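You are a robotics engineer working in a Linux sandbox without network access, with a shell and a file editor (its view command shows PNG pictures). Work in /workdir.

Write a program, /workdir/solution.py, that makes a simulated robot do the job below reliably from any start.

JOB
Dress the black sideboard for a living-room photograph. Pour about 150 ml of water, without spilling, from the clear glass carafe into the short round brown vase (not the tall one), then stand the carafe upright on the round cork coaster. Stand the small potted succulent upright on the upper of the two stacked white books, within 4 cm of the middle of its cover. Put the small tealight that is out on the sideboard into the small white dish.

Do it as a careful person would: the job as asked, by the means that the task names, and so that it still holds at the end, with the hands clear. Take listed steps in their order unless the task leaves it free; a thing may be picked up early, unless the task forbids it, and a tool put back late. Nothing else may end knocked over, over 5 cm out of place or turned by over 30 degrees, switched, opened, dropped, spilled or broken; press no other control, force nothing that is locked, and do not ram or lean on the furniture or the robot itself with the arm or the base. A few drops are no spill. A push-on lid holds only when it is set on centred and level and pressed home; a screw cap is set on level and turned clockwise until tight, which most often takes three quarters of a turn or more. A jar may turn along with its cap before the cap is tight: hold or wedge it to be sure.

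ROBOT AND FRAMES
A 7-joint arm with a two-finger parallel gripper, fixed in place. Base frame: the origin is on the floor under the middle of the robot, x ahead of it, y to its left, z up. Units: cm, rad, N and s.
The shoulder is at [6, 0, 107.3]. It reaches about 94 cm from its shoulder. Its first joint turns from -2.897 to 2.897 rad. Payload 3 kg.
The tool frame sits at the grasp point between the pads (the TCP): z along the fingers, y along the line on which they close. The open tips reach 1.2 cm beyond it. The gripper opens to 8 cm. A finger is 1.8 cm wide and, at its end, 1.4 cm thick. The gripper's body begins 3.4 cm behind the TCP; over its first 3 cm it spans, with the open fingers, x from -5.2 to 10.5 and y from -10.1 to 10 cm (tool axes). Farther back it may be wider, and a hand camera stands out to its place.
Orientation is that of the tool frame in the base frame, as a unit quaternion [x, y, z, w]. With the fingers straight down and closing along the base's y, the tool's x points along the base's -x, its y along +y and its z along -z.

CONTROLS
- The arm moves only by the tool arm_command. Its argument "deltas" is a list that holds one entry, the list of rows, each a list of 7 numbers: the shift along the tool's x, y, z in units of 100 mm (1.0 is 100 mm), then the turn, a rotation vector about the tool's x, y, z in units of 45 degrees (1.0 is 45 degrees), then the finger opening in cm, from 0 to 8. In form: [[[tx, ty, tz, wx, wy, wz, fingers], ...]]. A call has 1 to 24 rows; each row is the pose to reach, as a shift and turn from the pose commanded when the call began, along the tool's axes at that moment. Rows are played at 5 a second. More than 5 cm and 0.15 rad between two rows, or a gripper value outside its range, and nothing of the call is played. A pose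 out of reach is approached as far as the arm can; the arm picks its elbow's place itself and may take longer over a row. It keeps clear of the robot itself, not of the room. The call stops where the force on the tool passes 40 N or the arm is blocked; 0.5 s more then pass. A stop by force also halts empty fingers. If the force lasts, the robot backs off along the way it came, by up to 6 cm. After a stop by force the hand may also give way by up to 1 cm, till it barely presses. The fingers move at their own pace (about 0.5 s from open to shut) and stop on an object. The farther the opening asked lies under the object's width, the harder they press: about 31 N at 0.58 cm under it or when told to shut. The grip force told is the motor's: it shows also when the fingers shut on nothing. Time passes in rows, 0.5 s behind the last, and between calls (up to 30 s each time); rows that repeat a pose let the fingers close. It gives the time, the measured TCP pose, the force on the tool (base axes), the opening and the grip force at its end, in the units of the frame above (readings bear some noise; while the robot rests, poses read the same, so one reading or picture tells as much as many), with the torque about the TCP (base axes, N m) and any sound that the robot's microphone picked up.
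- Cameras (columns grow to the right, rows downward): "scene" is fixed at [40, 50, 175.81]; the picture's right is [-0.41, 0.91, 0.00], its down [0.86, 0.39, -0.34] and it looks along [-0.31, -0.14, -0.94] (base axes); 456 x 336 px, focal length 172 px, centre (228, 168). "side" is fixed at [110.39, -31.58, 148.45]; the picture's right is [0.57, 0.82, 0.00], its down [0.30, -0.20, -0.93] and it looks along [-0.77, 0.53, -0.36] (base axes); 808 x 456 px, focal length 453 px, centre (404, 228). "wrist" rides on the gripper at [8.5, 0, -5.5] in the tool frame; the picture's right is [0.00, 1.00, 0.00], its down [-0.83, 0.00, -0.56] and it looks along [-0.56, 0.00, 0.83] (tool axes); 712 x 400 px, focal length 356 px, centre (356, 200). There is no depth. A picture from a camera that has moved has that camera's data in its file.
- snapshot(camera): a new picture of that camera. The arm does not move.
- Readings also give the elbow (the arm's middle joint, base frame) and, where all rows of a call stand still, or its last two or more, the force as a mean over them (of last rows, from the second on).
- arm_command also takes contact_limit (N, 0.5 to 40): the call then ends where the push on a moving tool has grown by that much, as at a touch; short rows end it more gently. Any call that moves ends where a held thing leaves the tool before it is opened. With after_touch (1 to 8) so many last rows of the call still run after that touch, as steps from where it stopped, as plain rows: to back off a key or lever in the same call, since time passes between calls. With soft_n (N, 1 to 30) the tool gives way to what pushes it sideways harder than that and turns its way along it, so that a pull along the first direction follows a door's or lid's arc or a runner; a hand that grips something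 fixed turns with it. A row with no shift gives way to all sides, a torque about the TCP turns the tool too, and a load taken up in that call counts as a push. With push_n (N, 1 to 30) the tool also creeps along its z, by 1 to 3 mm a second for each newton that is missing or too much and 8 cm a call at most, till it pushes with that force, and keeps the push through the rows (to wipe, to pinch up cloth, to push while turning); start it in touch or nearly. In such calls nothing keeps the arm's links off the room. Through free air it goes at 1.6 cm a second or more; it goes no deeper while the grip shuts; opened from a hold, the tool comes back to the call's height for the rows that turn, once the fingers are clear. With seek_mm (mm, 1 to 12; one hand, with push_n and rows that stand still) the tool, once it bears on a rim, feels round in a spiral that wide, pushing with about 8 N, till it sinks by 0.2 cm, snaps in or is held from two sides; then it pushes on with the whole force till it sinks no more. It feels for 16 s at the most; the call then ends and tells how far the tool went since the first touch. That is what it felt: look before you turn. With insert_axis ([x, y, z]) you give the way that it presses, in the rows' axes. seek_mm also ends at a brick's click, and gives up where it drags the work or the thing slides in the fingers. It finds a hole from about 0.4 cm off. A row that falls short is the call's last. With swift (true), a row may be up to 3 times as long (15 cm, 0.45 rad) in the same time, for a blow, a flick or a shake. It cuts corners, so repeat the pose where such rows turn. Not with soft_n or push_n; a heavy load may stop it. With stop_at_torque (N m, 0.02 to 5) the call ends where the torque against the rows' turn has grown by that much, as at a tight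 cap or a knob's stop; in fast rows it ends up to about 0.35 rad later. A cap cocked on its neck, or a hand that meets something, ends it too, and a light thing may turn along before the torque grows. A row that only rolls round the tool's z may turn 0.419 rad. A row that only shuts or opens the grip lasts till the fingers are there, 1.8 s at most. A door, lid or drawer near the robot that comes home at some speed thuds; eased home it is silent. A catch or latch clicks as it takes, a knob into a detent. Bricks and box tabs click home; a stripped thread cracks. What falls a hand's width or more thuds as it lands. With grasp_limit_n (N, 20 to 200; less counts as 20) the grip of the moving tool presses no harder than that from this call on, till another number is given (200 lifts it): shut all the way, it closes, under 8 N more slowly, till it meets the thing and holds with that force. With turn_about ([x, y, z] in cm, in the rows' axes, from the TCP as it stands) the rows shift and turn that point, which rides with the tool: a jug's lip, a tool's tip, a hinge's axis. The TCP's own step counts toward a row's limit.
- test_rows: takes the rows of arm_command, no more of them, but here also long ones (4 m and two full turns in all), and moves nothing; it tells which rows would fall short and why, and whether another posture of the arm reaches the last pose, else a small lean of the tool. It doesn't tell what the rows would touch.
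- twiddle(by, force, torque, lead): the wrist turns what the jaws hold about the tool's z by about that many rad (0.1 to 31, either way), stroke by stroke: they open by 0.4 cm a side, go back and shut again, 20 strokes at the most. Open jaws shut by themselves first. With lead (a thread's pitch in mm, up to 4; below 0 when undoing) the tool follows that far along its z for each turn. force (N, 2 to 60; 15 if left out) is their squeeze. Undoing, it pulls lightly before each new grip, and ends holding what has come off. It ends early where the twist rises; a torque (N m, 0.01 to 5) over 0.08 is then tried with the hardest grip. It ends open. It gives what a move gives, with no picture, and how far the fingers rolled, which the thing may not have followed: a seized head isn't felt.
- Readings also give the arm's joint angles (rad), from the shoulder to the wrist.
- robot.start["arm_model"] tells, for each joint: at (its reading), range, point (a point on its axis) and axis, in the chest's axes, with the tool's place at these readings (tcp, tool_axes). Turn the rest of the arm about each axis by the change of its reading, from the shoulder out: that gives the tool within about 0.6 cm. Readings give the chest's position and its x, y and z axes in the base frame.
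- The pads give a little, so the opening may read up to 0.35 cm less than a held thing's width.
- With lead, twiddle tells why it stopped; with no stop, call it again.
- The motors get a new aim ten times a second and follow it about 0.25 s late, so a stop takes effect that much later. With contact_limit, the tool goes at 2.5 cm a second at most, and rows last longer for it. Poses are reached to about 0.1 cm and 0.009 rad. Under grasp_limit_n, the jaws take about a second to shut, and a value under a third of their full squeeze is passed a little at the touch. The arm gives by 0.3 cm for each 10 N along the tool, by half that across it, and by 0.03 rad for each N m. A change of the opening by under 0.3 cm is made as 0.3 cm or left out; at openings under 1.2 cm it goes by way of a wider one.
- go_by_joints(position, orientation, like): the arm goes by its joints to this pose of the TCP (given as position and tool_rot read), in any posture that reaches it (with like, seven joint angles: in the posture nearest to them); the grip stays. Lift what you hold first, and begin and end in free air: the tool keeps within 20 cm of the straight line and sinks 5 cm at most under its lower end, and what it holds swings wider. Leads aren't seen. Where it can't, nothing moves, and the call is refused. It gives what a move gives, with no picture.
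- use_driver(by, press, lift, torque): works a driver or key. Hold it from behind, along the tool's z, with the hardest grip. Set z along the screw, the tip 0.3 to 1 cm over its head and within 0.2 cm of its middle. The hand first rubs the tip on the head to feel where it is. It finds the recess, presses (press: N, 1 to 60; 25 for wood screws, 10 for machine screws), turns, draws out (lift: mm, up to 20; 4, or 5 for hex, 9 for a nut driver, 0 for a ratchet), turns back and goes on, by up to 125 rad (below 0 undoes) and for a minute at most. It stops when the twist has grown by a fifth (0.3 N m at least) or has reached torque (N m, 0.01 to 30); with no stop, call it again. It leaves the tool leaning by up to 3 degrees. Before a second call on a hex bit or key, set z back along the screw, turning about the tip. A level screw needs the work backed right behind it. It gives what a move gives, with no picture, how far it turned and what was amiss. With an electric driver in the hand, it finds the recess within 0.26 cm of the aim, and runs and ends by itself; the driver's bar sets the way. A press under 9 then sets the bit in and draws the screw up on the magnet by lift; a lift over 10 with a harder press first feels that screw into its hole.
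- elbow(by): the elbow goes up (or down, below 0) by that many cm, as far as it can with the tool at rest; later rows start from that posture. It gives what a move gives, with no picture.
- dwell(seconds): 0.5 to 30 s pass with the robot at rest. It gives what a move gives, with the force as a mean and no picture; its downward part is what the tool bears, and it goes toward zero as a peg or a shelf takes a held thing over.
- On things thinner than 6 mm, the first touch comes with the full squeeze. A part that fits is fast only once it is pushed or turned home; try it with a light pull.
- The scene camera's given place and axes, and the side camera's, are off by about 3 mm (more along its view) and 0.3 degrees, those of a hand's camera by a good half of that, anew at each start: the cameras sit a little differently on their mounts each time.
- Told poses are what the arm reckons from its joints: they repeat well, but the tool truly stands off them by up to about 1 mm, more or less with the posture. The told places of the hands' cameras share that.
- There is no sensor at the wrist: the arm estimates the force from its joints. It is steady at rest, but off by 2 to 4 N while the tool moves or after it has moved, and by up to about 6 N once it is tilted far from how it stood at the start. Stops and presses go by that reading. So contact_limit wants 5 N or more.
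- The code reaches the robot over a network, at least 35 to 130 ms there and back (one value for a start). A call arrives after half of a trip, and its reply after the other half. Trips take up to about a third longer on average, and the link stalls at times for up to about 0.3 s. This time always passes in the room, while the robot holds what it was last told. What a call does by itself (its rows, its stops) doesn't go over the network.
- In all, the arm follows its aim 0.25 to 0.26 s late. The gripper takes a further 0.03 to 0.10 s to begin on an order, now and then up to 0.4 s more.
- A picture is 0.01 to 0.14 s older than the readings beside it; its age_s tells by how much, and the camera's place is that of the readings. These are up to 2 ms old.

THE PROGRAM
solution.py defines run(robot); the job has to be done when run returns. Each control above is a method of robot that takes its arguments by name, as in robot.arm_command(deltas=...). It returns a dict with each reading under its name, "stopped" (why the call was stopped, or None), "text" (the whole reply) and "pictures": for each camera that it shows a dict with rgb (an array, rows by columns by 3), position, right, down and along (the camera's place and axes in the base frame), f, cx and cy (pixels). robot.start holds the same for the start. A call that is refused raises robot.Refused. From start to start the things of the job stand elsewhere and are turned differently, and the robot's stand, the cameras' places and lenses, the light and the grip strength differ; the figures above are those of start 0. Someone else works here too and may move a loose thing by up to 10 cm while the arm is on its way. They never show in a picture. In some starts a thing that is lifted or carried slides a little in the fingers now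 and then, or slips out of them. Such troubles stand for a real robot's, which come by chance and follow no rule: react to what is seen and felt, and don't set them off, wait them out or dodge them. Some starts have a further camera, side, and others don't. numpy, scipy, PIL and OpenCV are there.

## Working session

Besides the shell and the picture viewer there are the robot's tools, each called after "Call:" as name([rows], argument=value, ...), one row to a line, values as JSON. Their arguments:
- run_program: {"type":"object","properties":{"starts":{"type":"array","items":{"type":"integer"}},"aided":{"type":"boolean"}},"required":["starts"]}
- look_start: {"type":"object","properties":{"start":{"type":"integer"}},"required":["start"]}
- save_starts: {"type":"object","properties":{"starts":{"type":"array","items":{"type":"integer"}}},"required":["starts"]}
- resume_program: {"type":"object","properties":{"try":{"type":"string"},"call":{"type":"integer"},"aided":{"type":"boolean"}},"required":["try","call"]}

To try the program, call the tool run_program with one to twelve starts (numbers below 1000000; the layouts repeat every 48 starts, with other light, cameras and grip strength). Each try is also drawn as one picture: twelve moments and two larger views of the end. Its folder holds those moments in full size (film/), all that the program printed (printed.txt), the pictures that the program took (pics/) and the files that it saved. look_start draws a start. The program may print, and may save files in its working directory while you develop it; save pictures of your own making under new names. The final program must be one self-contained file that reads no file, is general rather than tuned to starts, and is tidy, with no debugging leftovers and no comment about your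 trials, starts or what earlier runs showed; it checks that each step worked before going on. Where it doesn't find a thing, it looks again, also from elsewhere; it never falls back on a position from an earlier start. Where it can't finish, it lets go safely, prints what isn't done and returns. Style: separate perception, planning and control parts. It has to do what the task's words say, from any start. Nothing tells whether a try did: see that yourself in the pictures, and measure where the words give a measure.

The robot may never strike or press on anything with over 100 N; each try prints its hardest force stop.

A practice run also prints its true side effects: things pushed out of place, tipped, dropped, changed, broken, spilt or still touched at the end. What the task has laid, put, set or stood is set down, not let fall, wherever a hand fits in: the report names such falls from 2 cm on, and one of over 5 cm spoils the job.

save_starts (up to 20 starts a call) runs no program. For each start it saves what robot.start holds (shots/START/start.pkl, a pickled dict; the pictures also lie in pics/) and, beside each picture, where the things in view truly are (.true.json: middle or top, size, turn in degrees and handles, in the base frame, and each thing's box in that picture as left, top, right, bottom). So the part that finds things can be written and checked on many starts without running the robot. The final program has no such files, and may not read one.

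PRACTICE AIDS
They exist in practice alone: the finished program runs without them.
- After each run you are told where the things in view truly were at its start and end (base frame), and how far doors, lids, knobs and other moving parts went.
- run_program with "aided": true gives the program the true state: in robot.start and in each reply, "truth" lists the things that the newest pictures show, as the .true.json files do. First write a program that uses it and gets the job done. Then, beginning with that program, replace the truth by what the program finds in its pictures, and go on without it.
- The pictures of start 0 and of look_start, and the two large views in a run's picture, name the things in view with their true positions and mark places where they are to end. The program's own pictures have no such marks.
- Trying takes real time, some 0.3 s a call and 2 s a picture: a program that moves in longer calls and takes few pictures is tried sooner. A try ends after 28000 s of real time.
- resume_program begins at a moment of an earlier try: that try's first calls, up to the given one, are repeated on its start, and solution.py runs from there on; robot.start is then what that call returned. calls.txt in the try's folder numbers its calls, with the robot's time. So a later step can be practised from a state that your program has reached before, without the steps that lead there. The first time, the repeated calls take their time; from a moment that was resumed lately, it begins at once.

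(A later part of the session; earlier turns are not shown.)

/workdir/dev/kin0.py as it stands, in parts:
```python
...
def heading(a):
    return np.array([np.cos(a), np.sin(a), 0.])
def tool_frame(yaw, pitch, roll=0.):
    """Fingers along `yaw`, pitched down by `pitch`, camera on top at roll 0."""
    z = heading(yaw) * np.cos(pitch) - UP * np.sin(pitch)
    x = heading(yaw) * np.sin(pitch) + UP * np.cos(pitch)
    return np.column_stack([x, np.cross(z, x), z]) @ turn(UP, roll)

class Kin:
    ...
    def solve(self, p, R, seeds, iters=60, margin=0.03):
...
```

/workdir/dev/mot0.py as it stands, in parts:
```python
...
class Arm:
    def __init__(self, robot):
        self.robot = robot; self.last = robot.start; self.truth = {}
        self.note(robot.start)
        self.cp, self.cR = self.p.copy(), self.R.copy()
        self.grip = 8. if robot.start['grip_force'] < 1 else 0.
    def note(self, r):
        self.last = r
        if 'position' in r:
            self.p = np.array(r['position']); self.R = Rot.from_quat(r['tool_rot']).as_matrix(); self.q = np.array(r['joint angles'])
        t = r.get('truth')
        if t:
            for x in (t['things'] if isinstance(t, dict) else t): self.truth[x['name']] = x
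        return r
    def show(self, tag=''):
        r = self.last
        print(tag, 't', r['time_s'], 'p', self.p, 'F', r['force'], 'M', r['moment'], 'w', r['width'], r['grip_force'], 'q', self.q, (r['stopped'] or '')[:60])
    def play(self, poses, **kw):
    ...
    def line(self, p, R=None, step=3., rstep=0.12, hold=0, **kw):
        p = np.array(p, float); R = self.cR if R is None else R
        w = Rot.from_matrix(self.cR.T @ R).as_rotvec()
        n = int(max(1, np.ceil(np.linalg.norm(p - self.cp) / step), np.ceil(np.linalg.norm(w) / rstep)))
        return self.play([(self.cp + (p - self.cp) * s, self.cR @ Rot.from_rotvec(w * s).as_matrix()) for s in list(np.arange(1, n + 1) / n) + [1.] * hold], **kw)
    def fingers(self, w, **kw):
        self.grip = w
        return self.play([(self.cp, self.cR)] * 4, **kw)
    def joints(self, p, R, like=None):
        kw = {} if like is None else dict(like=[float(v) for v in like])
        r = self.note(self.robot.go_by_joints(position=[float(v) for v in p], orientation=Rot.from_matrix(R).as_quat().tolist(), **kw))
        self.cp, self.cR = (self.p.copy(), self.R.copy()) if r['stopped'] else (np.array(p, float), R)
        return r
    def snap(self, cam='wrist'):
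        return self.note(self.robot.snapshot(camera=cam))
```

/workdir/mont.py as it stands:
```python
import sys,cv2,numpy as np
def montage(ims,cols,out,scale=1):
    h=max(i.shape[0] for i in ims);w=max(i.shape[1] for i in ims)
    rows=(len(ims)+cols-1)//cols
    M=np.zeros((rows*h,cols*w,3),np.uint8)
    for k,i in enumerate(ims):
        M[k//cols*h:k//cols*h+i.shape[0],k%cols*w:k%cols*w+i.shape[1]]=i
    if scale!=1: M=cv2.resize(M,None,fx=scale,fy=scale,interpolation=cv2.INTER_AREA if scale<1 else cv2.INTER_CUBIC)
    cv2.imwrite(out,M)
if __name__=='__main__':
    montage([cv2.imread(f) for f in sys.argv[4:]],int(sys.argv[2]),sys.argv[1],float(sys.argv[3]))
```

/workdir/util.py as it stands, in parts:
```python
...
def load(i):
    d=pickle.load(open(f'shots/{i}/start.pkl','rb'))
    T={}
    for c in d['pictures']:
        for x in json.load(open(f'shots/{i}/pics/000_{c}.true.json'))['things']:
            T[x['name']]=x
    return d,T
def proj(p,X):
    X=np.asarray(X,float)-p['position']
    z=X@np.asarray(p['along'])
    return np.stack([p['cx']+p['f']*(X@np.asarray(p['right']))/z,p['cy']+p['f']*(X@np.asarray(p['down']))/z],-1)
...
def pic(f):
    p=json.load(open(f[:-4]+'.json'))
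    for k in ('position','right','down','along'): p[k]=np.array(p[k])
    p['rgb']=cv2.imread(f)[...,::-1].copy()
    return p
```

```bash
cd /workdir; head -40 runs/006_start25/printed.txt | cut -c1-190; ls runs/006_start25/pics/*.png | sed 's/.*\///' | tr '\n' ' '
```

```text
    {'centre': [41.6, -25.6, 103.4], 'yaw': 150.0, 'tilt': 0, 'foot_top_z': [98.2, 108.7]}
in t 8.1 p [ 41.83 -25.47 106.33] F [1.7, 1.0, 0.7] M [-0.03, 0.1, -0.01] w 8.0 0.0 q [-0.36 -0.33 -0.24  2.43 -0.09  1.03  0.5 ] 
yaw 120 width 7.72    {'centre': [41.6, -25.1, 103.5], 'yaw': 144.0, 'tilt': 0, 'foot_top_z': [98.2, 108.7]}
in t 19.2 p [ 41.49 -25.41 106.38] F [2.7, -0.3, 1.6] M [0.11, 0.16, -0.02] w 8.0 0.1 q [-0.3  -0.34 -0.3   2.44 -0.12  1.03 -0.  ] 
yaw 150 width 7.96    {'centre': [40.4, -24.7, 103.5], 'yaw': 151.0, 'tilt': 1, 'foot_top_z': [98.2, 108.8]}
in t 28.6 p [ 43.11 -23.46 109.26] F [1.2, 1.2, 1.4] M [-0.03, 0.05, -0.01] w 8.0 0.1 q [-0.16 -0.37 -0.37  2.38 -0.15  1.11 -0.7 ] stopped in row 2: the force on the tool changed by as much
yaw 195 width 0.0    {'centre': [40.6, -24.3, 103.4], 'yaw': 172.0, 'tilt': 0, 'foot_top_z': [98.2, 108.7]}
in t 42.7 p [ 41.43 -23.75 106.37] F [2.0, 1.2, 0.9] M [0.06, 0.09, 0.04] w 8.0 1.8 q [-0.12 -0.39 -0.44  2.46 -0.18  1.05 -1.05] stopped in row 8: the force on the tool changed by as much a
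yaw 215 width 7.94    {'centre': [40.4, -24.5, 103.5], 'yaw': 171.0, 'tilt': 1, 'foot_top_z': [98.1, 108.9]}
    {'centre': [43.1, -0.4, 110.8], 'yaw': 174.0, 'tilt': 0, 'foot_top_z': [98.2, 123.4]}
    {'centre': [46.6, 54.5, 106.7], 'yaw': -176.0, 'tilt': 0, 'foot_top_z': [98.2, 115.3]}
[[-0.71 -0.44 -0.2   2.4   1.27  2.04  1.12]] [ True]
joints t 53.5 p [ 39.47 -10.27 128.23] F [0.7, 1.8, 2.5] M [-0.28, 0.68, -0.07] w 8.0 0.0 q [-0.67 -0.44 -0.23  2.4   1.25  2.02  1.13] 
pre t 55.2 p [ 39.51 -10.26 118.23] F [-0.5, 1.3, 0.3] M [-0.06, 0.53, -0.12] w 8.0 0.1 q [-0.66 -0.33 -0.25  2.52  1.17  1.96  0.88] 
    {'centre': [43.1, -0.4, 110.8], 'yaw': 174.0, 'tilt': 0, 'foot_top_z': [98.2, 123.4]}
at t 59.8 p [ 42.97  -0.86 118.18] F [-1.2, 1.1, 1.6] M [-0.19, 0.61, -0.24] w 8.0 0.0 q [-0.58 -0.46 -0.06  2.65  1.37  1.79  0.93] 
    {'centre': [43.1, -0.4, 110.8], 'yaw': 174.0, 'tilt': 0, 'foot_top_z': [98.2, 123.4]}
open mean [-1.21, 1.28, 1.54] M [-0.18, 0.6, -0.25] w 8.0 q [-0.58 -0.46 -0.06  2.65  1.37  1.79  0.93] err [0.08 0.   0.  ] 
shut t 65.9 p [ 42.97  -0.87 118.18] F [-1.1, 1.6, 1.6] M [-0.18, 0.6, -0.27] w 6.94 40.9 q [-0.58 -0.46 -0.06  2.65  1.37  1.79  0.93] 
    {'centre': [43.1, -0.4, 110.8], 'yaw': 174.0, 'tilt': 0, 'foot_top_z': [98.2, 123.4]}
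    {'centre': [43.1, -0.4, 110.8], 'yaw': 174.0, 'tilt': 0, 'foot_top_z': [98.2, 123.4]}
lifted mean [-0.01, 2.98, -8.42] M [-0.18, 0.71, -0.24] w 6.94 q [-0.58 -0.59 -0.07  2.5   1.44  1.83  1.22] err [-0.04 -0.07 -0.25] 
    {'centre': [43.2, -0.4, 122.8], 'yaw': 174.0, 'tilt': 0, 'foot_top_z': [110.2, 135.5]}
by vase mean [0.04, 1.45, -6.68] M [-0.34, 0.7, -0.13] w 6.9 q [-0.22  0.19  1.01  1.74  1.97  0.47  0.95] err [-0.15  0.    0.  ] 
60 mean [1.05, 1.42, -6.25] M [0.11, 1.54, 0.01] w 6.9 q [-0.1   0.16  0.9   1.92  2.26  0.57 -0.39] err [0.18 0.15 0.01] 
    {'centre': [61.0, 49.4, 118.0], 'yaw': -175.0, 'tilt': 60, 'foot_top_z': [105.9, 130.0]}
    {'centre': [60.5, 49.6, 117.8], 'yaw': -171.0, 'tilt': 66, 'foot_top_z': [106.5, 129.1]}
66 mean [2.12, -0.3, -5.99] M [-0.06, 1.65, 0.12] w 6.9 q [-0.09  0.15  0.89  1.94  2.3   0.57 -0.52] err [ 0.19 -0.12  0.26] 
66 mean [2.13, -0.25, -5.99] M [-0.03, 1.65, 0.12] w 6.9 q [-0.09  0.15  0.89  1.94  2.3   0.57 -0.52] err [ 0.19 -0.12  0.26] 
    {'centre': [60.2, 49.7, 118.2], 'yaw': -164.0, 'tilt': 72, 'foot_top_z': [108.0, 128.5]}
72 mean [-0.32, 1.23, -7.4] M [0.13, 1.62, -0.15] w 6.9 q [-0.07  0.14  0.89  1.95  2.32  0.58 -0.64] err [0.15 0.09 0.08] 
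72 mean [-0.29, 1.19, -7.43] M [0.15, 1.62, -0.16] w 6.9 q [-0.07  0.14  0.89  1.95  2.32  0.58 -0.64] err [0.15 0.09 0.08] 
    {'centre': [60.2, 49.7, 119.2], 'yaw': -157.0, 'tilt': 76, 'foot_top_z': [109.8, 128.7]}
76 mean [1.65, 2.14, -7.94] M [0.12, 1.72, 0.02] w 6.9 q [-0.07  0.13  0.88  1.95  2.32  0.58 -0.7 ] err [ 0.07  0.06 -0.08] 
76 mean [1.62, 2.14, -7.93] M [0.12, 1.7, 0.0] w 6.9 q [-0.07  0.13  0.88  1.95  2.32  0.58 -0.7 ] err [ 0.07  0.06 -0.08] 
    {'centre': [60.1, 49.8, 119.9], 'yaw': -151.0, 'tilt': 79, 'foot_top_z': [110.9, 128.9]}
79 mean [0.6, 1.0, -6.21] M [0.05, 1.64, -0.02] w 6.9 q [-0.06  0.13  0.88  1.95  2.32  0.57 -0.74] err [ 0.06 -0.15  0.2 ] 
79 mean [0.57, 0.94, -6.28] M [0.04, 1.63, -0.03] w 6.9 q [-0.06  0.13  0.88  1.95  2.32  0.57 -0.74] err [ 0.06 -0.15  0.2 ] 
    {'centre': [60.0, 49.7, 120.6], 'yaw': -143.0, 'tilt': 82, 'foot_top_z': [112.3, 128.9]}
82 mean [0.53, 0.85, -5.71] M [-0.11, 1.67, -0.03] w 6.9 q [-0.06  0.12  0.87  1.95  2.33  0.57 -0.8 ] err [-0.16 -0.16  0.01] 
000_scene.png 000_side.png 000_wrist.png 006_wrist.png 015_wrist.png 025_wrist.png 034_wrist.png 042_wrist.png 044_wrist.png 048_wrist.png 049_side.png 053_wrist.png 062_wrist.png 064_wrist.png 065_side.png 070_wrist.png 071_side.png 076_wrist.png 077_side.png 082_wrist.png 083_side.png 088_wrist.png 089_side.png 094_wrist.png 095_side.png 100_wrist.png 101_side.png 106_wrist.png 107_side.png 115_side.png 123_side.png 
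```

```bash
cd /workdir/runs/006_start25/pics; python3 /workdir/mont.py /workdir/v/a.jpg 3 0.8 042_wrist.png 048_wrist.png 062_wrist.png 088_wrist.png 094_wrist.png 100_wrist.png 106_wrist.png 101_side.png 123_side.png
```

```text
(no output)
```

View /workdir/v/a.jpg

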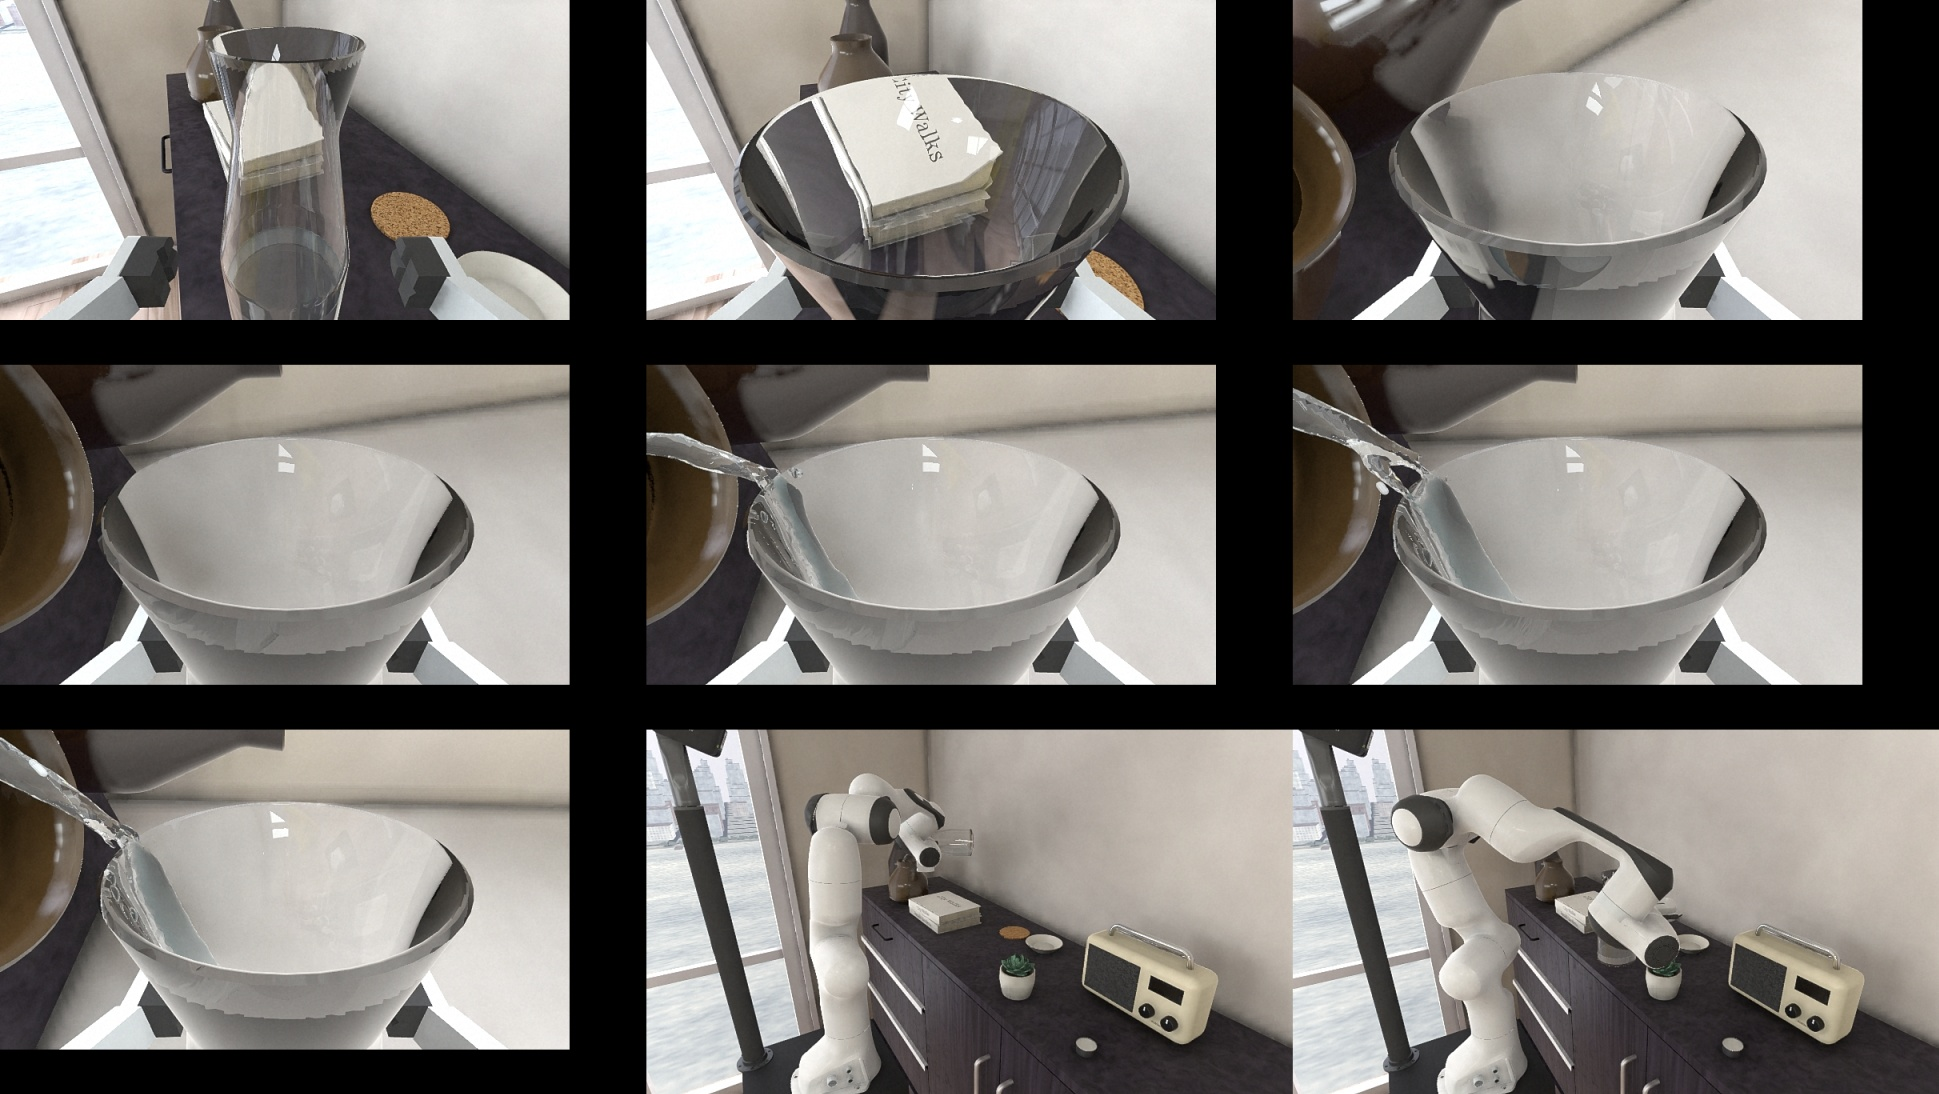

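```bash
cd /workdir; cat > dev/e1.py <<'E'

def run(robot):
    a = Arm(robot); k = Kin(robot.start); log = []
    def S(cam='wrist', n='carafe'):
        if cam: a.snap(cam)
        t = a.truth[n]; print('   ', t['centre'], t['yaw'], t['tilt'])
        return np.array([*t['centre'][:2], 98.2])
    def W(tag, n, s=0.5):
        for i in range(n):
            r = a.note(robot.dwell(seconds=s)); log.append((tag, s, r['time_s'], r['mean force'], r['force'], r['moment'], r['tool_rot']))
    c = S(None, 'carafe'); v = S(None, 'round vase'); t0 = time.time()
    R = tool_frame(np.radians(70), 0); p = c + [0, 0, 20] - 0.4 * R[:, 2]
    pre = p - 22 * R[:, 2] + [0, 0, 10]
    q, ok = k.solve(pre, R, [[-0.6, -0.5, 0.06, 2.6, 1.57, 1.7, 0.95]])
    r = a.joints(pre, R, q[0])
    a.line(p - 22 * R[:, 2], hold=1); S()
    a.line(p - 6 * R[:, 2], hold=1); S()
    a.line(p, step=0.5, contact_limit=6); a.show('at')
    a.fingers(0.); a.show('shut'); S()
    a.line(p + [0, 0, 12], step=1.5)
    yaw = np.radians(70); left = heading(yaw + np.pi / 2)
    lip = np.array([5.2, -4.1, 0.5])
    def pose(deg):
        R = tool_frame(yaw, 0, -np.radians(deg)); u = max(0, 1 - deg / 70)
        return v + [0, 0, 20.1 + 17 * u] - left * (1.5 + 8 * u) - R @ lip, R
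    a.line(*pose(0), step=2.5)
    a.play([pose(d) for d in range(0, 77, 4)]); W(76, 3); print('real', time.time() - t0, a.last['time_s'])
    d0 = 76
    for d, n in ((87, 20), (92, 16)):
        a.play([pose(x) for x in np.linspace(d0, d, 5)[1:]]); d0 = d; log.append((d, 0, a.last['time_s'], None, a.last['force'], a.last['moment'], a.last['tool_rot']))
        S(); W(d, n); S(); print('real', time.time() - t0, a.last['time_s'])
    a.play([pose(d) for d in range(88, -1, -4)])
    a.line(p + [0, 0, 12], R, step=2.5); a.line(p + [0, 0, 1.5], R, step=1.5, hold=1); a.line(p - [0, 0, 1], step=0.2, contact_limit=6); a.show('down'); S()
    a.fingers(8.); a.show('open'); S()
    for b in (1, 2, 4, 22):
        a.line(p - b * R[:, 2], step=1 if b < 5 else 3); a.show(f'back {b}'); S()
    pickle.dump(log, open('flow.pkl', 'wb'))
E
cat dev/kin0.py dev/mot0.py dev/e1.py > solution.py
```

```text
(no output)
```

Call:
run_program(starts=[25,73], aided=true)

```text
start 25: the program crashed; ended at 48 s after 37 calls; force stops 0; side effects: carafe tipped; carafe is still touched; picture: runs/007_start25/film.png
truly, at the start (base frame, cm): carafe middle [43.1, -0.4, 110.8], turned 174.0 degrees; round vase middle [46.6, 54.5, 106.7], turned -176.0 degrees; coaster middle [63.0, 4.7, 98.5], turned 0.0 degrees; succulent middle [41.6, -25.6, 103.4], turned 150.0 degrees; travel guide middle [49.9, 29.7, 102.7], turned -86.0 degrees; tealight middle [40.5, -45.9, 99.0], turned 10.0 degrees; trinket dish middle [63.4, -8.9, 99.4], turned -113.0 degrees
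truly, at the end (base frame, cm): carafe middle [60.1, 49.9, 121.7], turned -124.0 degrees; round vase middle [46.6, 54.5, 106.7], turned -176.0 degrees; coaster middle [63.0, 4.7, 98.5], turned 0.0 degrees; succulent middle [41.6, -25.6, 103.4], turned 150.0 degrees; travel guide middle [49.9, 29.7, 102.7], turned -86.0 degrees; tealight middle [40.5, -45.9, 99.0], turned 10.0 degrees; trinket dish middle [63.4, -8.9, 99.4], turned -113.0 degrees; tall vase middle [51.0, 71.7, 110.2], turned 0.0 degrees; travel guide cover middle [50.2, 29.7, 104.0], turned to -0.0 degrees (shut 0.0, open 178.0); gardening book cover middle [50.2, 29.7, 101.0], turned to -0.0 degrees (shut 0.0, open 178.0); gardening book middle [49.9, 29.7, 99.7], turned -90.0 degrees; top drawer middle [47.5, 47.4, 83.3], slid to 0.0 (shut 0.0, open 30.0)
truly, parts that move: radio volume knob turns from 0 (shut) to 270 (open) degrees: 0 at the start, 0 to 0 on the way, 0 at the end; radio tuning knob turns from 0 (shut) to 270 (open) degrees: 0 at the start, 0 to 0 on the way, 0 at the end; travel guide cover turns from 0 (shut) to 178 (open) degrees: -0 at the start, -0 to -0 on the way, -0 at the end; gardening book cover turns from 0 (shut) to 178 (open) degrees: -0 at the start, -0 to -0 on the way, -0 at the end; top drawer slides from 0 (shut) to 300 (open) mm: 0 at the start, 0 to 0 on the way, 0 at the end
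    [43.1, -0.4, 110.8] 174.0 0
    [46.6, 54.5, 106.7] -176.0 0
    [43.1, -0.4, 110.8] 174.0 0
    [43.1, -0.4, 110.8] 174.0 0
at t 9.3 p [ 42.93  -0.76 118.19] F [0.5, 1.5, 1.9] M [-0.25, 0.62, -0.09] w 8.0 0.1 q [-0.56 -0.46 -0.09  2.66  1.37  1.78  0.93] 
shut t 10.8 p [ 42.98  -0.79 118.19] F [0.6, 1.8, 1.8] M [-0.23, 0.63, -0.14] w 6.92 41.0 q [-0.56 -0.46 -0.09  2.66  1.37  1.78  0.93] 
    [43.1, -0.4, 110.8] 174.0 0
real 79.27562069892883 25.7
    [60.1, 49.9, 121.6] -124.0 87
    [60.1, 49.9, 121.7] -124.0 87
Traceback (most recent call last):
  File "solution.py", line 130, in run
    S(); W(d, n); S(); print('real', time.time() - t0, a.last['time_s'])
                                                       ~~~~~~^^^^^^^^^^
KeyError: 'time_s'

start 73: the program crashed; ended at 48 s after 37 calls; force stops 0; side effects: carafe tipped; carafe is still touched; picture: runs/007_start73/film.png
truly, at the start (base frame, cm): carafe middle [43.1, 0.0, 110.8], turned 169.0 degrees; round vase middle [46.6, 54.5, 106.7], turned -176.0 degrees; coaster middle [63.0, 4.7, 98.5], turned 0.0 degrees; succulent middle [41.6, -25.6, 103.4], turned 150.0 degrees; travel guide middle [49.9, 29.7, 102.7], turned -86.0 degrees; tealight middle [40.5, -45.9, 99.0], turned 10.0 degrees; trinket dish middle [63.4, -8.9, 99.4], turned -113.0 degrees
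truly, at the end (base frame, cm): carafe middle [60.5, 50.6, 121.4], turned -127.0 degrees; round vase middle [46.6, 54.5, 106.7], turned -176.0 degrees; coaster middle [63.0, 4.7, 98.5], turned 0.0 degrees; succulent middle [41.6, -25.6, 103.4], turned 150.0 degrees; travel guide middle [49.9, 29.7, 102.7], turned -86.0 degrees; tealight middle [40.5, -45.9, 99.0], turned 10.0 degrees; trinket dish middle [63.4, -8.9, 99.4], turned -113.0 degrees; tall vase middle [51.0, 71.7, 110.2], turned 0.0 degrees; travel guide cover middle [50.2, 29.7, 104.0], turned to -0.0 degrees (shut 0.0, open 178.0); gardening book cover middle [50.2, 29.7, 101.0], turned to -0.0 degrees (shut 0.0, open 178.0); gardening book middle [49.8, 29.7, 99.7], turned -90.0 degrees; top drawer middle [47.5, 47.4, 83.3], slid to 0.0 (shut 0.0, open 30.0)
truly, parts that move: radio volume knob turns from 0 (shut) to 270 (open) degrees: 0 at the start, 0 to 0 on the way, 0 at the end; radio tuning knob turns from 0 (shut) to 270 (open) degrees: 0 at the start, 0 to 0 on the way, 0 at the end; travel guide cover turns from 0 (shut) to 178 (open) degrees: -0 at the start, -0 to -0 on the way, -0 at the end; gardening book cover turns from 0 (shut) to 178 (open) degrees: -0 at the start, -0 to -0 on the way, -0 at the end; top drawer slides from 0 (shut) to 300 (open) mm: 0 at the start, 0 to 0 on the way, 0 at the end
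    [43.1, 0.0, 110.8] 169.0 0
    [46.6, 54.5, 106.7] -176.0 0
    [43.1, 0.0, 110.8] 169.0 0
    [43.1, 0.0, 110.8] 169.0 0
at t 9.1 p [ 42.92  -0.38 118.17] F [-0.4, 3.2, -3.2] M [0.1, -0.01, -0.08] w 7.99 0.0 q [-0.56 -0.47 -0.08  2.67  1.38  1.77  0.93] 
shut t 10.6 p [ 42.9   -0.39 118.17] F [-0.2, 2.9, -3.2] M [0.1, -0.01, -0.12] w 7.03 26.9 q [-0.56 -0.47 -0.08  2.67  1.38  1.77  0.93] 
    [43.1, 0.0, 110.8] 169.0 0
real 65.41497039794922 25.4
    [60.4, 50.6, 121.4] -127.0 85
    [60.5, 50.6, 121.4] -127.0 85
Traceback (most recent call last):
  File "solution.py", line 130, in run
    S(); W(d, n); S(); print('real', time.time() - t0, a.last['time_s'])
                                                       ~~~~~~^^^^^^^^^^
KeyError: 'time_s'
```

```bash
cd /workdir; python3 - <<'E'
s=open('dev/mot0.py').read()
s=s.replace("        self.last = r\n        if 'position' in r:\n","        if 'position' in r:\n            self.last = r\n")
open('dev/mot0.py','w').write(s)
E
cat dev/kin0.py dev/mot0.py dev/e1.py > solution.py
```

```text
(no output)
```

Call:
run_program(starts=[25,73], aided=true)

```text
start 25: the program ran to its end; ended at 88 s after 71 calls; force stops 0; side effects: none; picture: runs/008_start25/film.png
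truly, at the start (base frame, cm): carafe middle [43.1, -0.4, 110.8], turned 174.0 degrees; round vase middle [46.6, 54.5, 106.7], turned -176.0 degrees; coaster middle [63.0, 4.7, 98.5], turned 0.0 degrees; succulent middle [41.6, -25.6, 103.4], turned 150.0 degrees; travel guide middle [49.9, 29.7, 102.7], turned -86.0 degrees; tealight middle [40.5, -45.9, 99.0], turned 10.0 degrees; trinket dish middle [63.4, -8.9, 99.4], turned -113.0 degrees
truly, at the end (base frame, cm): carafe middle [42.7, -0.6, 110.8], turned 173.0 degrees; round vase middle [46.6, 54.5, 106.7], turned -176.0 degrees; coaster middle [63.0, 4.7, 98.5], turned 0.0 degrees; succulent middle [41.6, -25.6, 103.4], turned 150.0 degrees; travel guide middle [49.9, 29.7, 102.7], turned -86.0 degrees; tealight middle [40.5, -45.9, 99.0], turned 10.0 degrees; trinket dish middle [63.4, -8.9, 99.4], turned -113.0 degrees; radio middle [59.2, -43.3, 107.8], turned -90.0 degrees; radio volume knob middle [54.1, -48.5, 103.8], turned to 0.0 degrees (shut 0.0, open 270.0); radio tuning knob middle [54.1, -53.2, 103.8], turned to 0.0 degrees (shut 0.0, open 270.0)
truly, parts that move: radio volume knob turns from 0 (shut) to 270 (open) degrees: 0 at the start, 0 to 0 on the way, 0 at the end; radio tuning knob turns from 0 (shut) to 270 (open) degrees: 0 at the start, 0 to 0 on the way, 0 at the end; travel guide cover turns from 0 (shut) to 178 (open) degrees: -0 at the start, -0 to -0 on the way, -0 at the end; gardening book cover turns from 0 (shut) to 178 (open) degrees: -0 at the start, -0 to -0 on the way, -0 at the end; top drawer slides from 0 (shut) to 300 (open) mm: 0 at the start, 0 to 0 on the way, 0 at the end
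    [43.1, -0.4, 110.8] 174.0 0
    [46.6, 54.5, 106.7] -176.0 0
    [43.1, -0.4, 110.8] 174.0 0
    [43.1, -0.4, 110.8] 174.0 0
at t 9.3 p [ 42.96  -0.76 118.22] F [0.6, 1.8, 1.5] M [-0.21, 0.55, -0.08] w 8.0 0.1 q [-0.55 -0.46 -0.09  2.66  1.37  1.78  0.93] 
shut t 10.8 p [ 42.99  -0.78 118.22] F [0.6, 1.8, 1.7] M [-0.23, 0.57, -0.11] w 6.94 41.0 q [-0.55 -0.46 -0.09  2.66  1.37  1.78  0.93] 
    [43.1, -0.4, 110.8] 174.0 0
real 50.162577867507935 25.6
    [60.3, 49.3, 121.1] -138.0 83
    [60.3, 49.3, 121.2] -136.0 84
real 351.26123881340027 48.0
    [60.0, 49.3, 122.3] -118.0 89
    [60.0, 49.3, 122.3] -117.0 89
real 783.4711713790894 66.2
down t 81.3 p [ 42.93  -0.79 118.33] F [1.5, 2.2, -3.0] M [-0.21, 0.65, 0.12] w 6.96 40.6 q [-0.58 -0.47 -0.07  2.66  1.38  1.78  0.93] stopped in row 10: the force on the tool changed by as much 
    [42.9, -0.5, 110.9] 173.0 1
open t 82.9 p [ 42.91  -0.84 118.33] F [0.5, 0.7, 4.0] M [-0.28, 0.73, 0.08] w 8.0 0.1 q [-0.58 -0.47 -0.07  2.66  1.38  1.78  0.93] 
    [42.8, -0.6, 110.8] 173.0 0
back 1 t 83.7 p [ 42.62  -1.66 118.17] F [0.8, 0.7, 3.1] M [-0.21, 0.67, 0.04] w 8.0 0.0 q [-0.58 -0.45 -0.09  2.65  1.35  1.8   0.92] 
    [42.7, -0.6, 110.8] 173.0 0
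back 2 t 84.7 p [ 42.23  -2.62 118.15] F [-0.2, 1.2, 2.0] M [-0.06, 0.65, -0.12] w 8.0 0.2 q [-0.59 -0.44 -0.11  2.64  1.33  1.82  0.92] 
    [42.7, -0.6, 110.8] 173.0 0
back 4 t 85.7 p [ 41.62  -4.56 118.22] F [1.5, 1.0, 2.4] M [-0.24, 0.63, 0.07] w 8.0 0.1 q [-0.61 -0.42 -0.14  2.61  1.29  1.85  0.91] 
    [42.7, -0.6, 110.8] 173.0 0
back 22 t 87.7 p [ 35.48 -21.45 118.13] F [1.1, 2.2, -0.2] M [-0.12, 0.6, -0.01] w 8.0 0.1 q [-0.74 -0.08 -0.41  2.25  1.01  2.19  0.8 ] 
    [42.7, -0.6, 110.8] 173.0 0

start 73: the program ran to its end; ended at 89 s after 71 calls; force stops 0; side effects: none; picture: runs/008_start73/film.png
truly, at the start (base frame, cm): carafe middle [43.1, 0.0, 110.8], turned 169.0 degrees; round vase middle [46.6, 54.5, 106.7], turned -176.0 degrees; coaster middle [63.0, 4.7, 98.5], turned 0.0 degrees; succulent middle [41.6, -25.6, 103.4], turned 150.0 degrees; travel guide middle [49.9, 29.7, 102.7], turned -86.0 degrees; tealight middle [40.5, -45.9, 99.0], turned 10.0 degrees; trinket dish middle [63.4, -8.9, 99.4], turned -113.0 degrees
truly, at the end (base frame, cm): carafe middle [43.2, 1.1, 110.8], turned 172.0 degrees; round vase middle [46.6, 54.5, 106.7], turned -176.0 degrees; coaster middle [63.0, 4.7, 98.5], turned 0.0 degrees; succulent middle [41.6, -25.6, 103.4], turned 150.0 degrees; travel guide middle [49.9, 29.7, 102.7], turned -86.0 degrees; tealight middle [40.5, -45.9, 99.0], turned 10.0 degrees; trinket dish middle [63.4, -8.9, 99.4], turned -113.0 degrees; radio middle [59.2, -43.3, 107.8], turned -90.0 degrees; radio volume knob middle [54.1, -48.5, 103.8], turned to 0.0 degrees (shut 0.0, open 270.0); radio tuning knob middle [54.1, -53.2, 103.8], turned to 0.0 degrees (shut 0.0, open 270.0)
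truly, parts that move: radio volume knob turns from 0 (shut) to 270 (open) degrees: 0 at the start, 0 to 0 on the way, 0 at the end; radio tuning knob turns from 0 (shut) to 270 (open) degrees: 0 at the start, 0 to 0 on the way, 0 at the end; travel guide cover turns from 0 (shut) to 178 (open) degrees: -0 at the start, -0 to -0 on the way, -0 at the end; gardening book cover turns from 0 (shut) to 178 (open) degrees: -0 at the start, -0 to -0 on the way, -0 at the end; top drawer slides from 0 (shut) to 300 (open) mm: 0 at the start, 0 to 0 on the way, 0 at the end
    [43.1, 0.0, 110.8] 169.0 0
    [46.6, 54.5, 106.7] -176.0 0
    [43.1, 0.0, 110.8] 169.0 0
    [43.1, 0.0, 110.8] 169.0 0
at t 9.1 p [ 42.96  -0.36 118.18] F [-0.4, 3.5, -3.2] M [0.11, -0.04, -0.1] w 7.99 0.0 q [-0.56 -0.47 -0.07  2.67  1.38  1.77  0.93] 
shut t 10.6 p [ 42.93  -0.34 118.2 ] F [-2.2, 4.1, -3.7] M [0.19, 0.01, -0.14] w 7.03 26.9 q [-0.56 -0.47 -0.07  2.67  1.38  1.77  0.93] 
    [43.1, 0.0, 110.8] 169.0 0
real 38.824676275253296 25.3
    [60.4, 50.4, 121.4] -127.0 85
    [60.4, 50.5, 121.4] -128.0 85
real 162.95708465576172 48.5
    [60.1, 50.5, 122.6] -105.0 90
    [60.1, 50.5, 122.6] -104.0 90
real 558.6134941577911 66.7
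down t 82.0 p [ 43.06  -0.28 118.5 ] F [-0.8, 6.0, -7.5] M [0.12, 0.1, -0.16] w 7.0 26.5 q [-0.57 -0.47 -0.06  2.66  1.39  1.78  0.94] stopped in row 9: the force on the tool changed by as much a
    [43.2, 0.4, 111.0] 172.0 3
open t 83.6 p [ 43.    -0.35 118.49] F [-0.8, 5.6, -2.9] M [0.21, 0.16, -0.22] w 7.99 0.0 q [-0.57 -0.47 -0.07  2.66  1.38  1.78  0.94] 
    [43.2, 1.1, 110.8] 172.0 0
back 1 t 84.6 p [ 42.55  -1.41 118.17] F [0.5, 5.1, -1.9] M [0.15, 0.03, -0.07] w 7.99 0.1 q [-0.58 -0.46 -0.09  2.65  1.36  1.8   0.93] 
    [43.2, 1.1, 110.8] 172.0 0
back 2 t 85.6 p [ 42.26  -2.34 118.15] F [1.3, 5.5, -2.7] M [0.17, 0.12, -0.08] w 7.99 0.0 q [-0.59 -0.45 -0.1   2.64  1.33  1.82  0.92] 
    [43.2, 1.1, 110.8] 172.0 0
back 4 t 86.8 p [ 41.56  -4.21 118.15] F [-0.8, 3.4, -3.4] M [0.2, 0.11, -0.25] w 7.99 0.1 q [-0.61 -0.42 -0.14  2.62  1.29  1.85  0.92] 
    [43.2, 1.1, 110.8] 172.0 0
back 22 t 88.9 p [ 35.27 -21.1  118.19] F [-1.0, 5.3, -4.0] M [0.15, 0.11, -0.27] w 7.99 0.0 q [-0.74 -0.09 -0.42  2.27  1.01  2.19  0.8 ] 
    [43.2, 1.1, 110.8] 172.0 0
```

```bash
cd /workdir; python3 - <<'E'
import pickle,numpy as np
np.set_printoptions(precision=2,suppress=True,linewidth=220)
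for s in (25,73):
    L=pickle.load(open(f'runs/008_start{s}/flow.pkl','rb'))
    for tag in (76,87,92):
        l=[x for x in L if x[0]==tag]
        print(s,tag,'t',np.array([x[2]-l[0][2] for x in l]))
        print('   mean',np.array([x[3][2] if x[3] else 0 for x in l]))
        print('   inst',np.array([x[4][2] for x in l]))
        print('   My  ',np.array([x[5][1] for x in l]))
E
ls runs/008_start25/pics/*.png | sed 's/.*\///' | tr '\n' ' '; python3 mont.py v/a.jpg 3 0.75 $(ls runs/008_start25/pics/*wrist.png | sed -n '4p;5p;7p') $(ls runs/008_start73/pics/*wrist.png | sed -n '4p;5p;7p')
```

```text
25 76 t [0.  1.1 2.1]
   mean [-7.09 -7.1  -7.09]
   inst [-7. -7. -7.]
   My   [1.61 1.61 1.61]
25 87 t [ 0.   1.1  2.1  3.2  4.2  5.3  6.3  7.4  8.4  9.4 10.5 11.5 12.6 13.6 14.7 15.7 16.7 17.8 18.8 19.9 20.9]
   mean [ 0.   -6.91 -6.91 -6.92 -6.9  -6.85 -6.87 -6.86 -6.88 -6.86 -6.85 -6.84 -6.83 -6.82 -6.79 -6.78 -6.74 -6.7  -6.72 -6.68 -6.67]
   inst [-6.8 -6.9 -7.1 -6.9 -7.  -6.7 -7.  -6.8 -6.9 -6.9 -6.8 -6.9 -6.9 -6.9 -6.6 -6.6 -6.8 -6.7 -6.7 -6.7 -6.6]
   My   [1.69 1.65 1.66 1.67 1.64 1.66 1.66 1.67 1.65 1.67 1.66 1.64 1.65 1.66 1.66 1.66 1.64 1.65 1.64 1.64 1.65]
25 92 t [ 0.   1.1  2.1  3.2  4.2  5.3  6.3  7.4  8.4  9.5 10.5 11.5 12.6 13.6 14.7 15.7 16.8]
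   mean [ 0.   -5.84 -5.52 -5.34 -5.25 -5.18 -5.11 -5.04 -5.03 -5.01 -5.02 -5.   -5.02 -5.01 -4.98 -4.97 -4.96]
   inst [-5.9 -5.7 -5.5 -5.5 -5.3 -5.2 -5.1 -5.2 -5.  -5.1 -5.  -5.  -5.1 -5.1 -4.9 -5.1 -4.9]
   My   [1.64 1.6  1.58 1.55 1.57 1.54 1.54 1.54 1.53 1.53 1.54 1.53 1.53 1.53 1.52 1.56 1.54]
73 76 t [0.  1.  2.1]
   mean [-11.4  -11.42 -11.42]
   inst [-11.4 -11.5 -11.6]
   My   [1.04 1.03 1.03]
73 87 t [ 0.   1.1  2.2  3.2  4.3  5.3  6.4  7.4  8.5  9.5 10.6 11.6 12.7 13.7 14.7 15.8 16.8 17.9 19.  20.  21.1]
   mean [  0.   -11.64 -11.63 -11.63 -11.61 -11.62 -11.62 -11.63 -11.61 -11.61 -11.62 -11.63 -11.64 -11.66 -11.64 -11.67 -11.69 -11.7  -11.69 -11.69 -11.68]
   inst [-11.7 -11.8 -11.5 -11.6 -11.7 -11.6 -11.7 -11.7 -11.6 -11.7 -11.5 -11.6 -11.5 -11.7 -11.7 -11.6 -11.8 -11.7 -11.6 -11.7 -11.7]
   My   [0.96 1.01 1.01 1.02 1.01 1.01 1.03 1.01 1.01 1.02 1.02 1.02 1.02 1.01 1.01 1.02 1.01 1.02 1.03 1.01 1.01]
73 92 t [ 0.   1.1  2.1  3.2  4.2  5.3  6.3  7.4  8.4  9.5 10.5 11.6 12.6 13.7 14.7 15.8 16.8]
   mean [  0.   -11.17 -10.92 -10.77 -10.64 -10.59 -10.51 -10.46 -10.46 -10.42 -10.41 -10.4  -10.39 -10.38 -10.37 -10.36 -10.33]
   inst [-11.4 -11.  -10.8 -10.8 -10.6 -10.4 -10.4 -10.5 -10.3 -10.5 -10.4 -10.4 -10.3 -10.3 -10.4 -10.4 -10.4]
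   My   [0.99 0.94 0.92 0.92 0.9  0.89 0.89 0.9  0.89 0.88 0.89 0.89 0.88 0.88 0.88 0.87 0.87]
000_scene.png 000_side.png 000_wrist.png 003_wrist.png 006_wrist.png 009_wrist.png 019_wrist.png 044_wrist.png 047_wrist.png 067_wrist.png 074_wrist.png 077_wrist.png 079_wrist.png 081_wrist.png 083_wrist.png 085_wrist.png 
```

View /workdir/v/a.jpg

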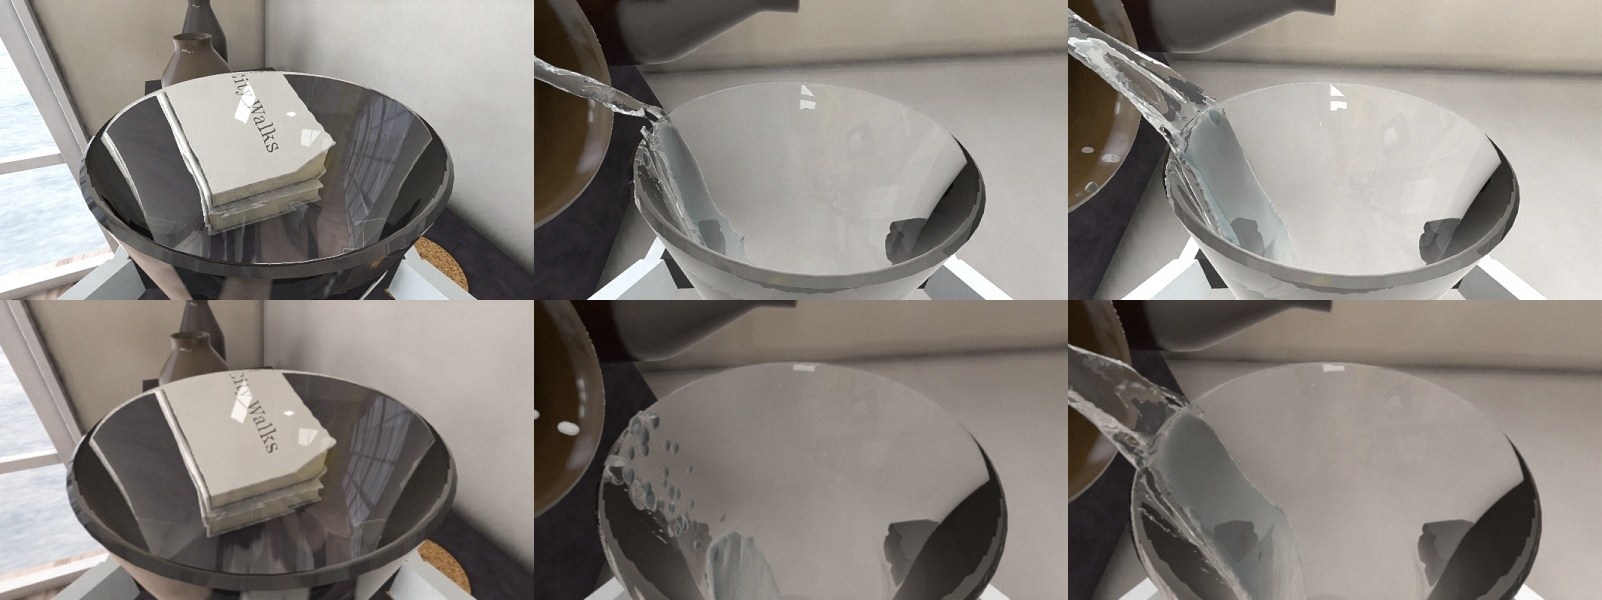

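```bash
cd /workdir; cat >> util.py <<'E'
def circ(c,r,n=90):
    a=np.linspace(0,2*np.pi,n,endpoint=False)
    return np.asarray(c,float)+r*np.stack([np.cos(a),np.sin(a),0*a],1)
def zoom(p,box,s,curves=(),gain=1,cols=((0,0,255),(0,255,0),(255,128,0),(0,255,255),(255,0,255))):
    x0,y0,x1,y1=box
    im=cv2.resize(np.ascontiguousarray(p['rgb'][y0:y1,x0:x1,::-1]),None,fx=s,fy=s,interpolation=cv2.INTER_CUBIC)
    im=np.clip(im*float(gain),0,255).astype(np.uint8)
    for k,c in enumerate(curves):
        for u,v in proj(p,c):
            if np.isfinite(u) and abs(u)<1e4 and abs(v)<1e4: cv2.circle(im,(int((u-x0)*s),int((v-y0)*s)),1,cols[k%len(cols)],-1)
    return im
E
python3 - <<'E'
from util import *
ims=[]
for s,f,c,h in ((25,'003',(43.1,-.4),4.8),(25,'085',(42.7,-.6),3.0),(73,'003',(43.1,0),4.4),(73,'085',(43.2,1.1),2.8)):
    p=pic(f'runs/008_start{s}/pics/{f}_wrist.png')
    ims.append(zoom(p,(290,0,420,350),3.4,[circ((*c,98.2+h),5.2,24),circ((*c,98.2),5.5,24),circ((*c,98.2+25.2),4.1,24)],1.3))
montage(ims,4,'v/a.jpg')
E
```

```text
Traceback (most recent call last):
  File "<stdin>", line 4, in <module>
  File "/workdir/util.py", line 33, in pic
    p=json.load(open(f[:-4]+'.json'))
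                ~~~~^^^^^^^^^^^^^^^^
FileNotFoundError: [Errno 2] No such file or directory: 'runs/008_start73/pics/085_wrist.json'
```

View /workdir/v/a.jpg

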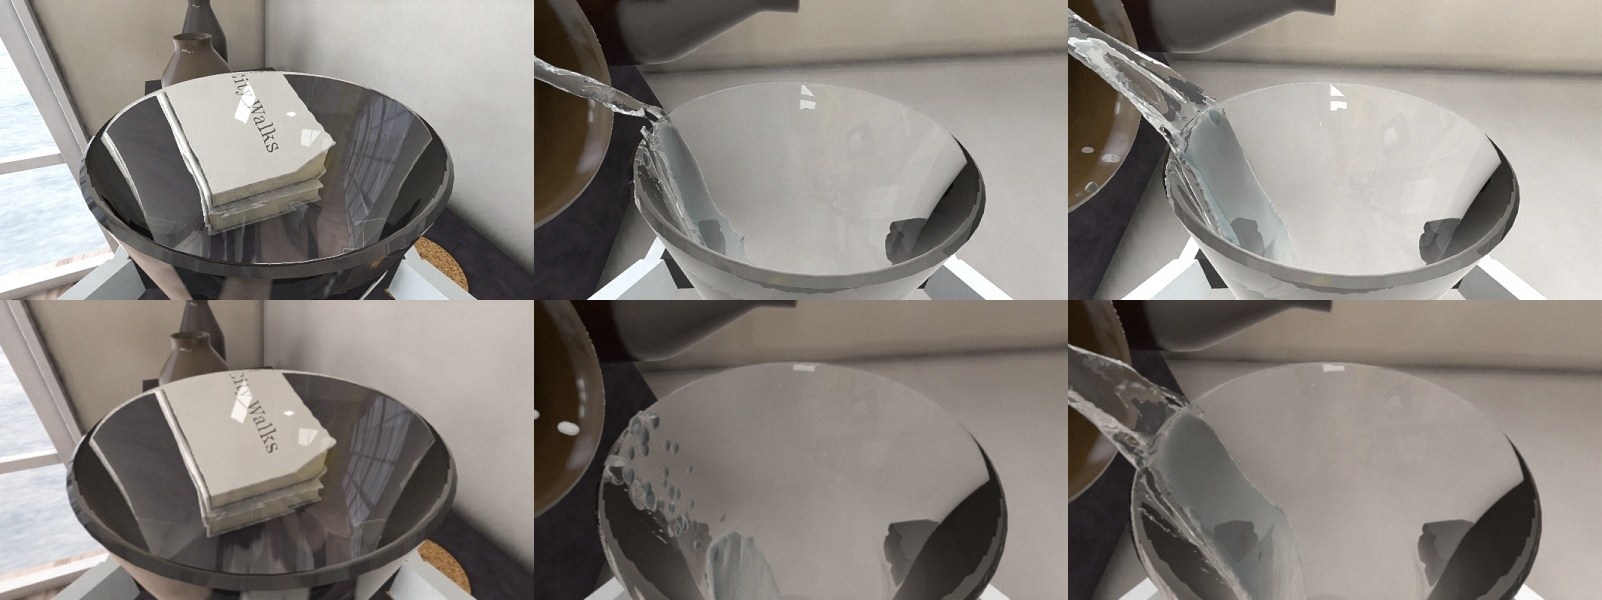

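```bash
cd /workdir; python3 - <<'E'
from util import *
ims=[]
for s,f,c,h in ((25,1,(43.1,-.4),4.8),(25,-1,(42.7,-.6),3.0),(73,1,(43.1,0),4.4),(73,-1,(43.2,1.1),2.8)):
    p=pic(sorted(glob.glob(f'runs/008_start{s}/pics/*_wrist.png'))[f])
    ims.append(zoom(p,(295,0,425,300),3,[circ((*c,98.2+h),5.2,24),circ((*c,98.2),5.5,24),circ((*c,98.2+25.2),4.1,24)],1.3))
montage(ims,4,'v/a.jpg')
E
```

```text
(no output)
```

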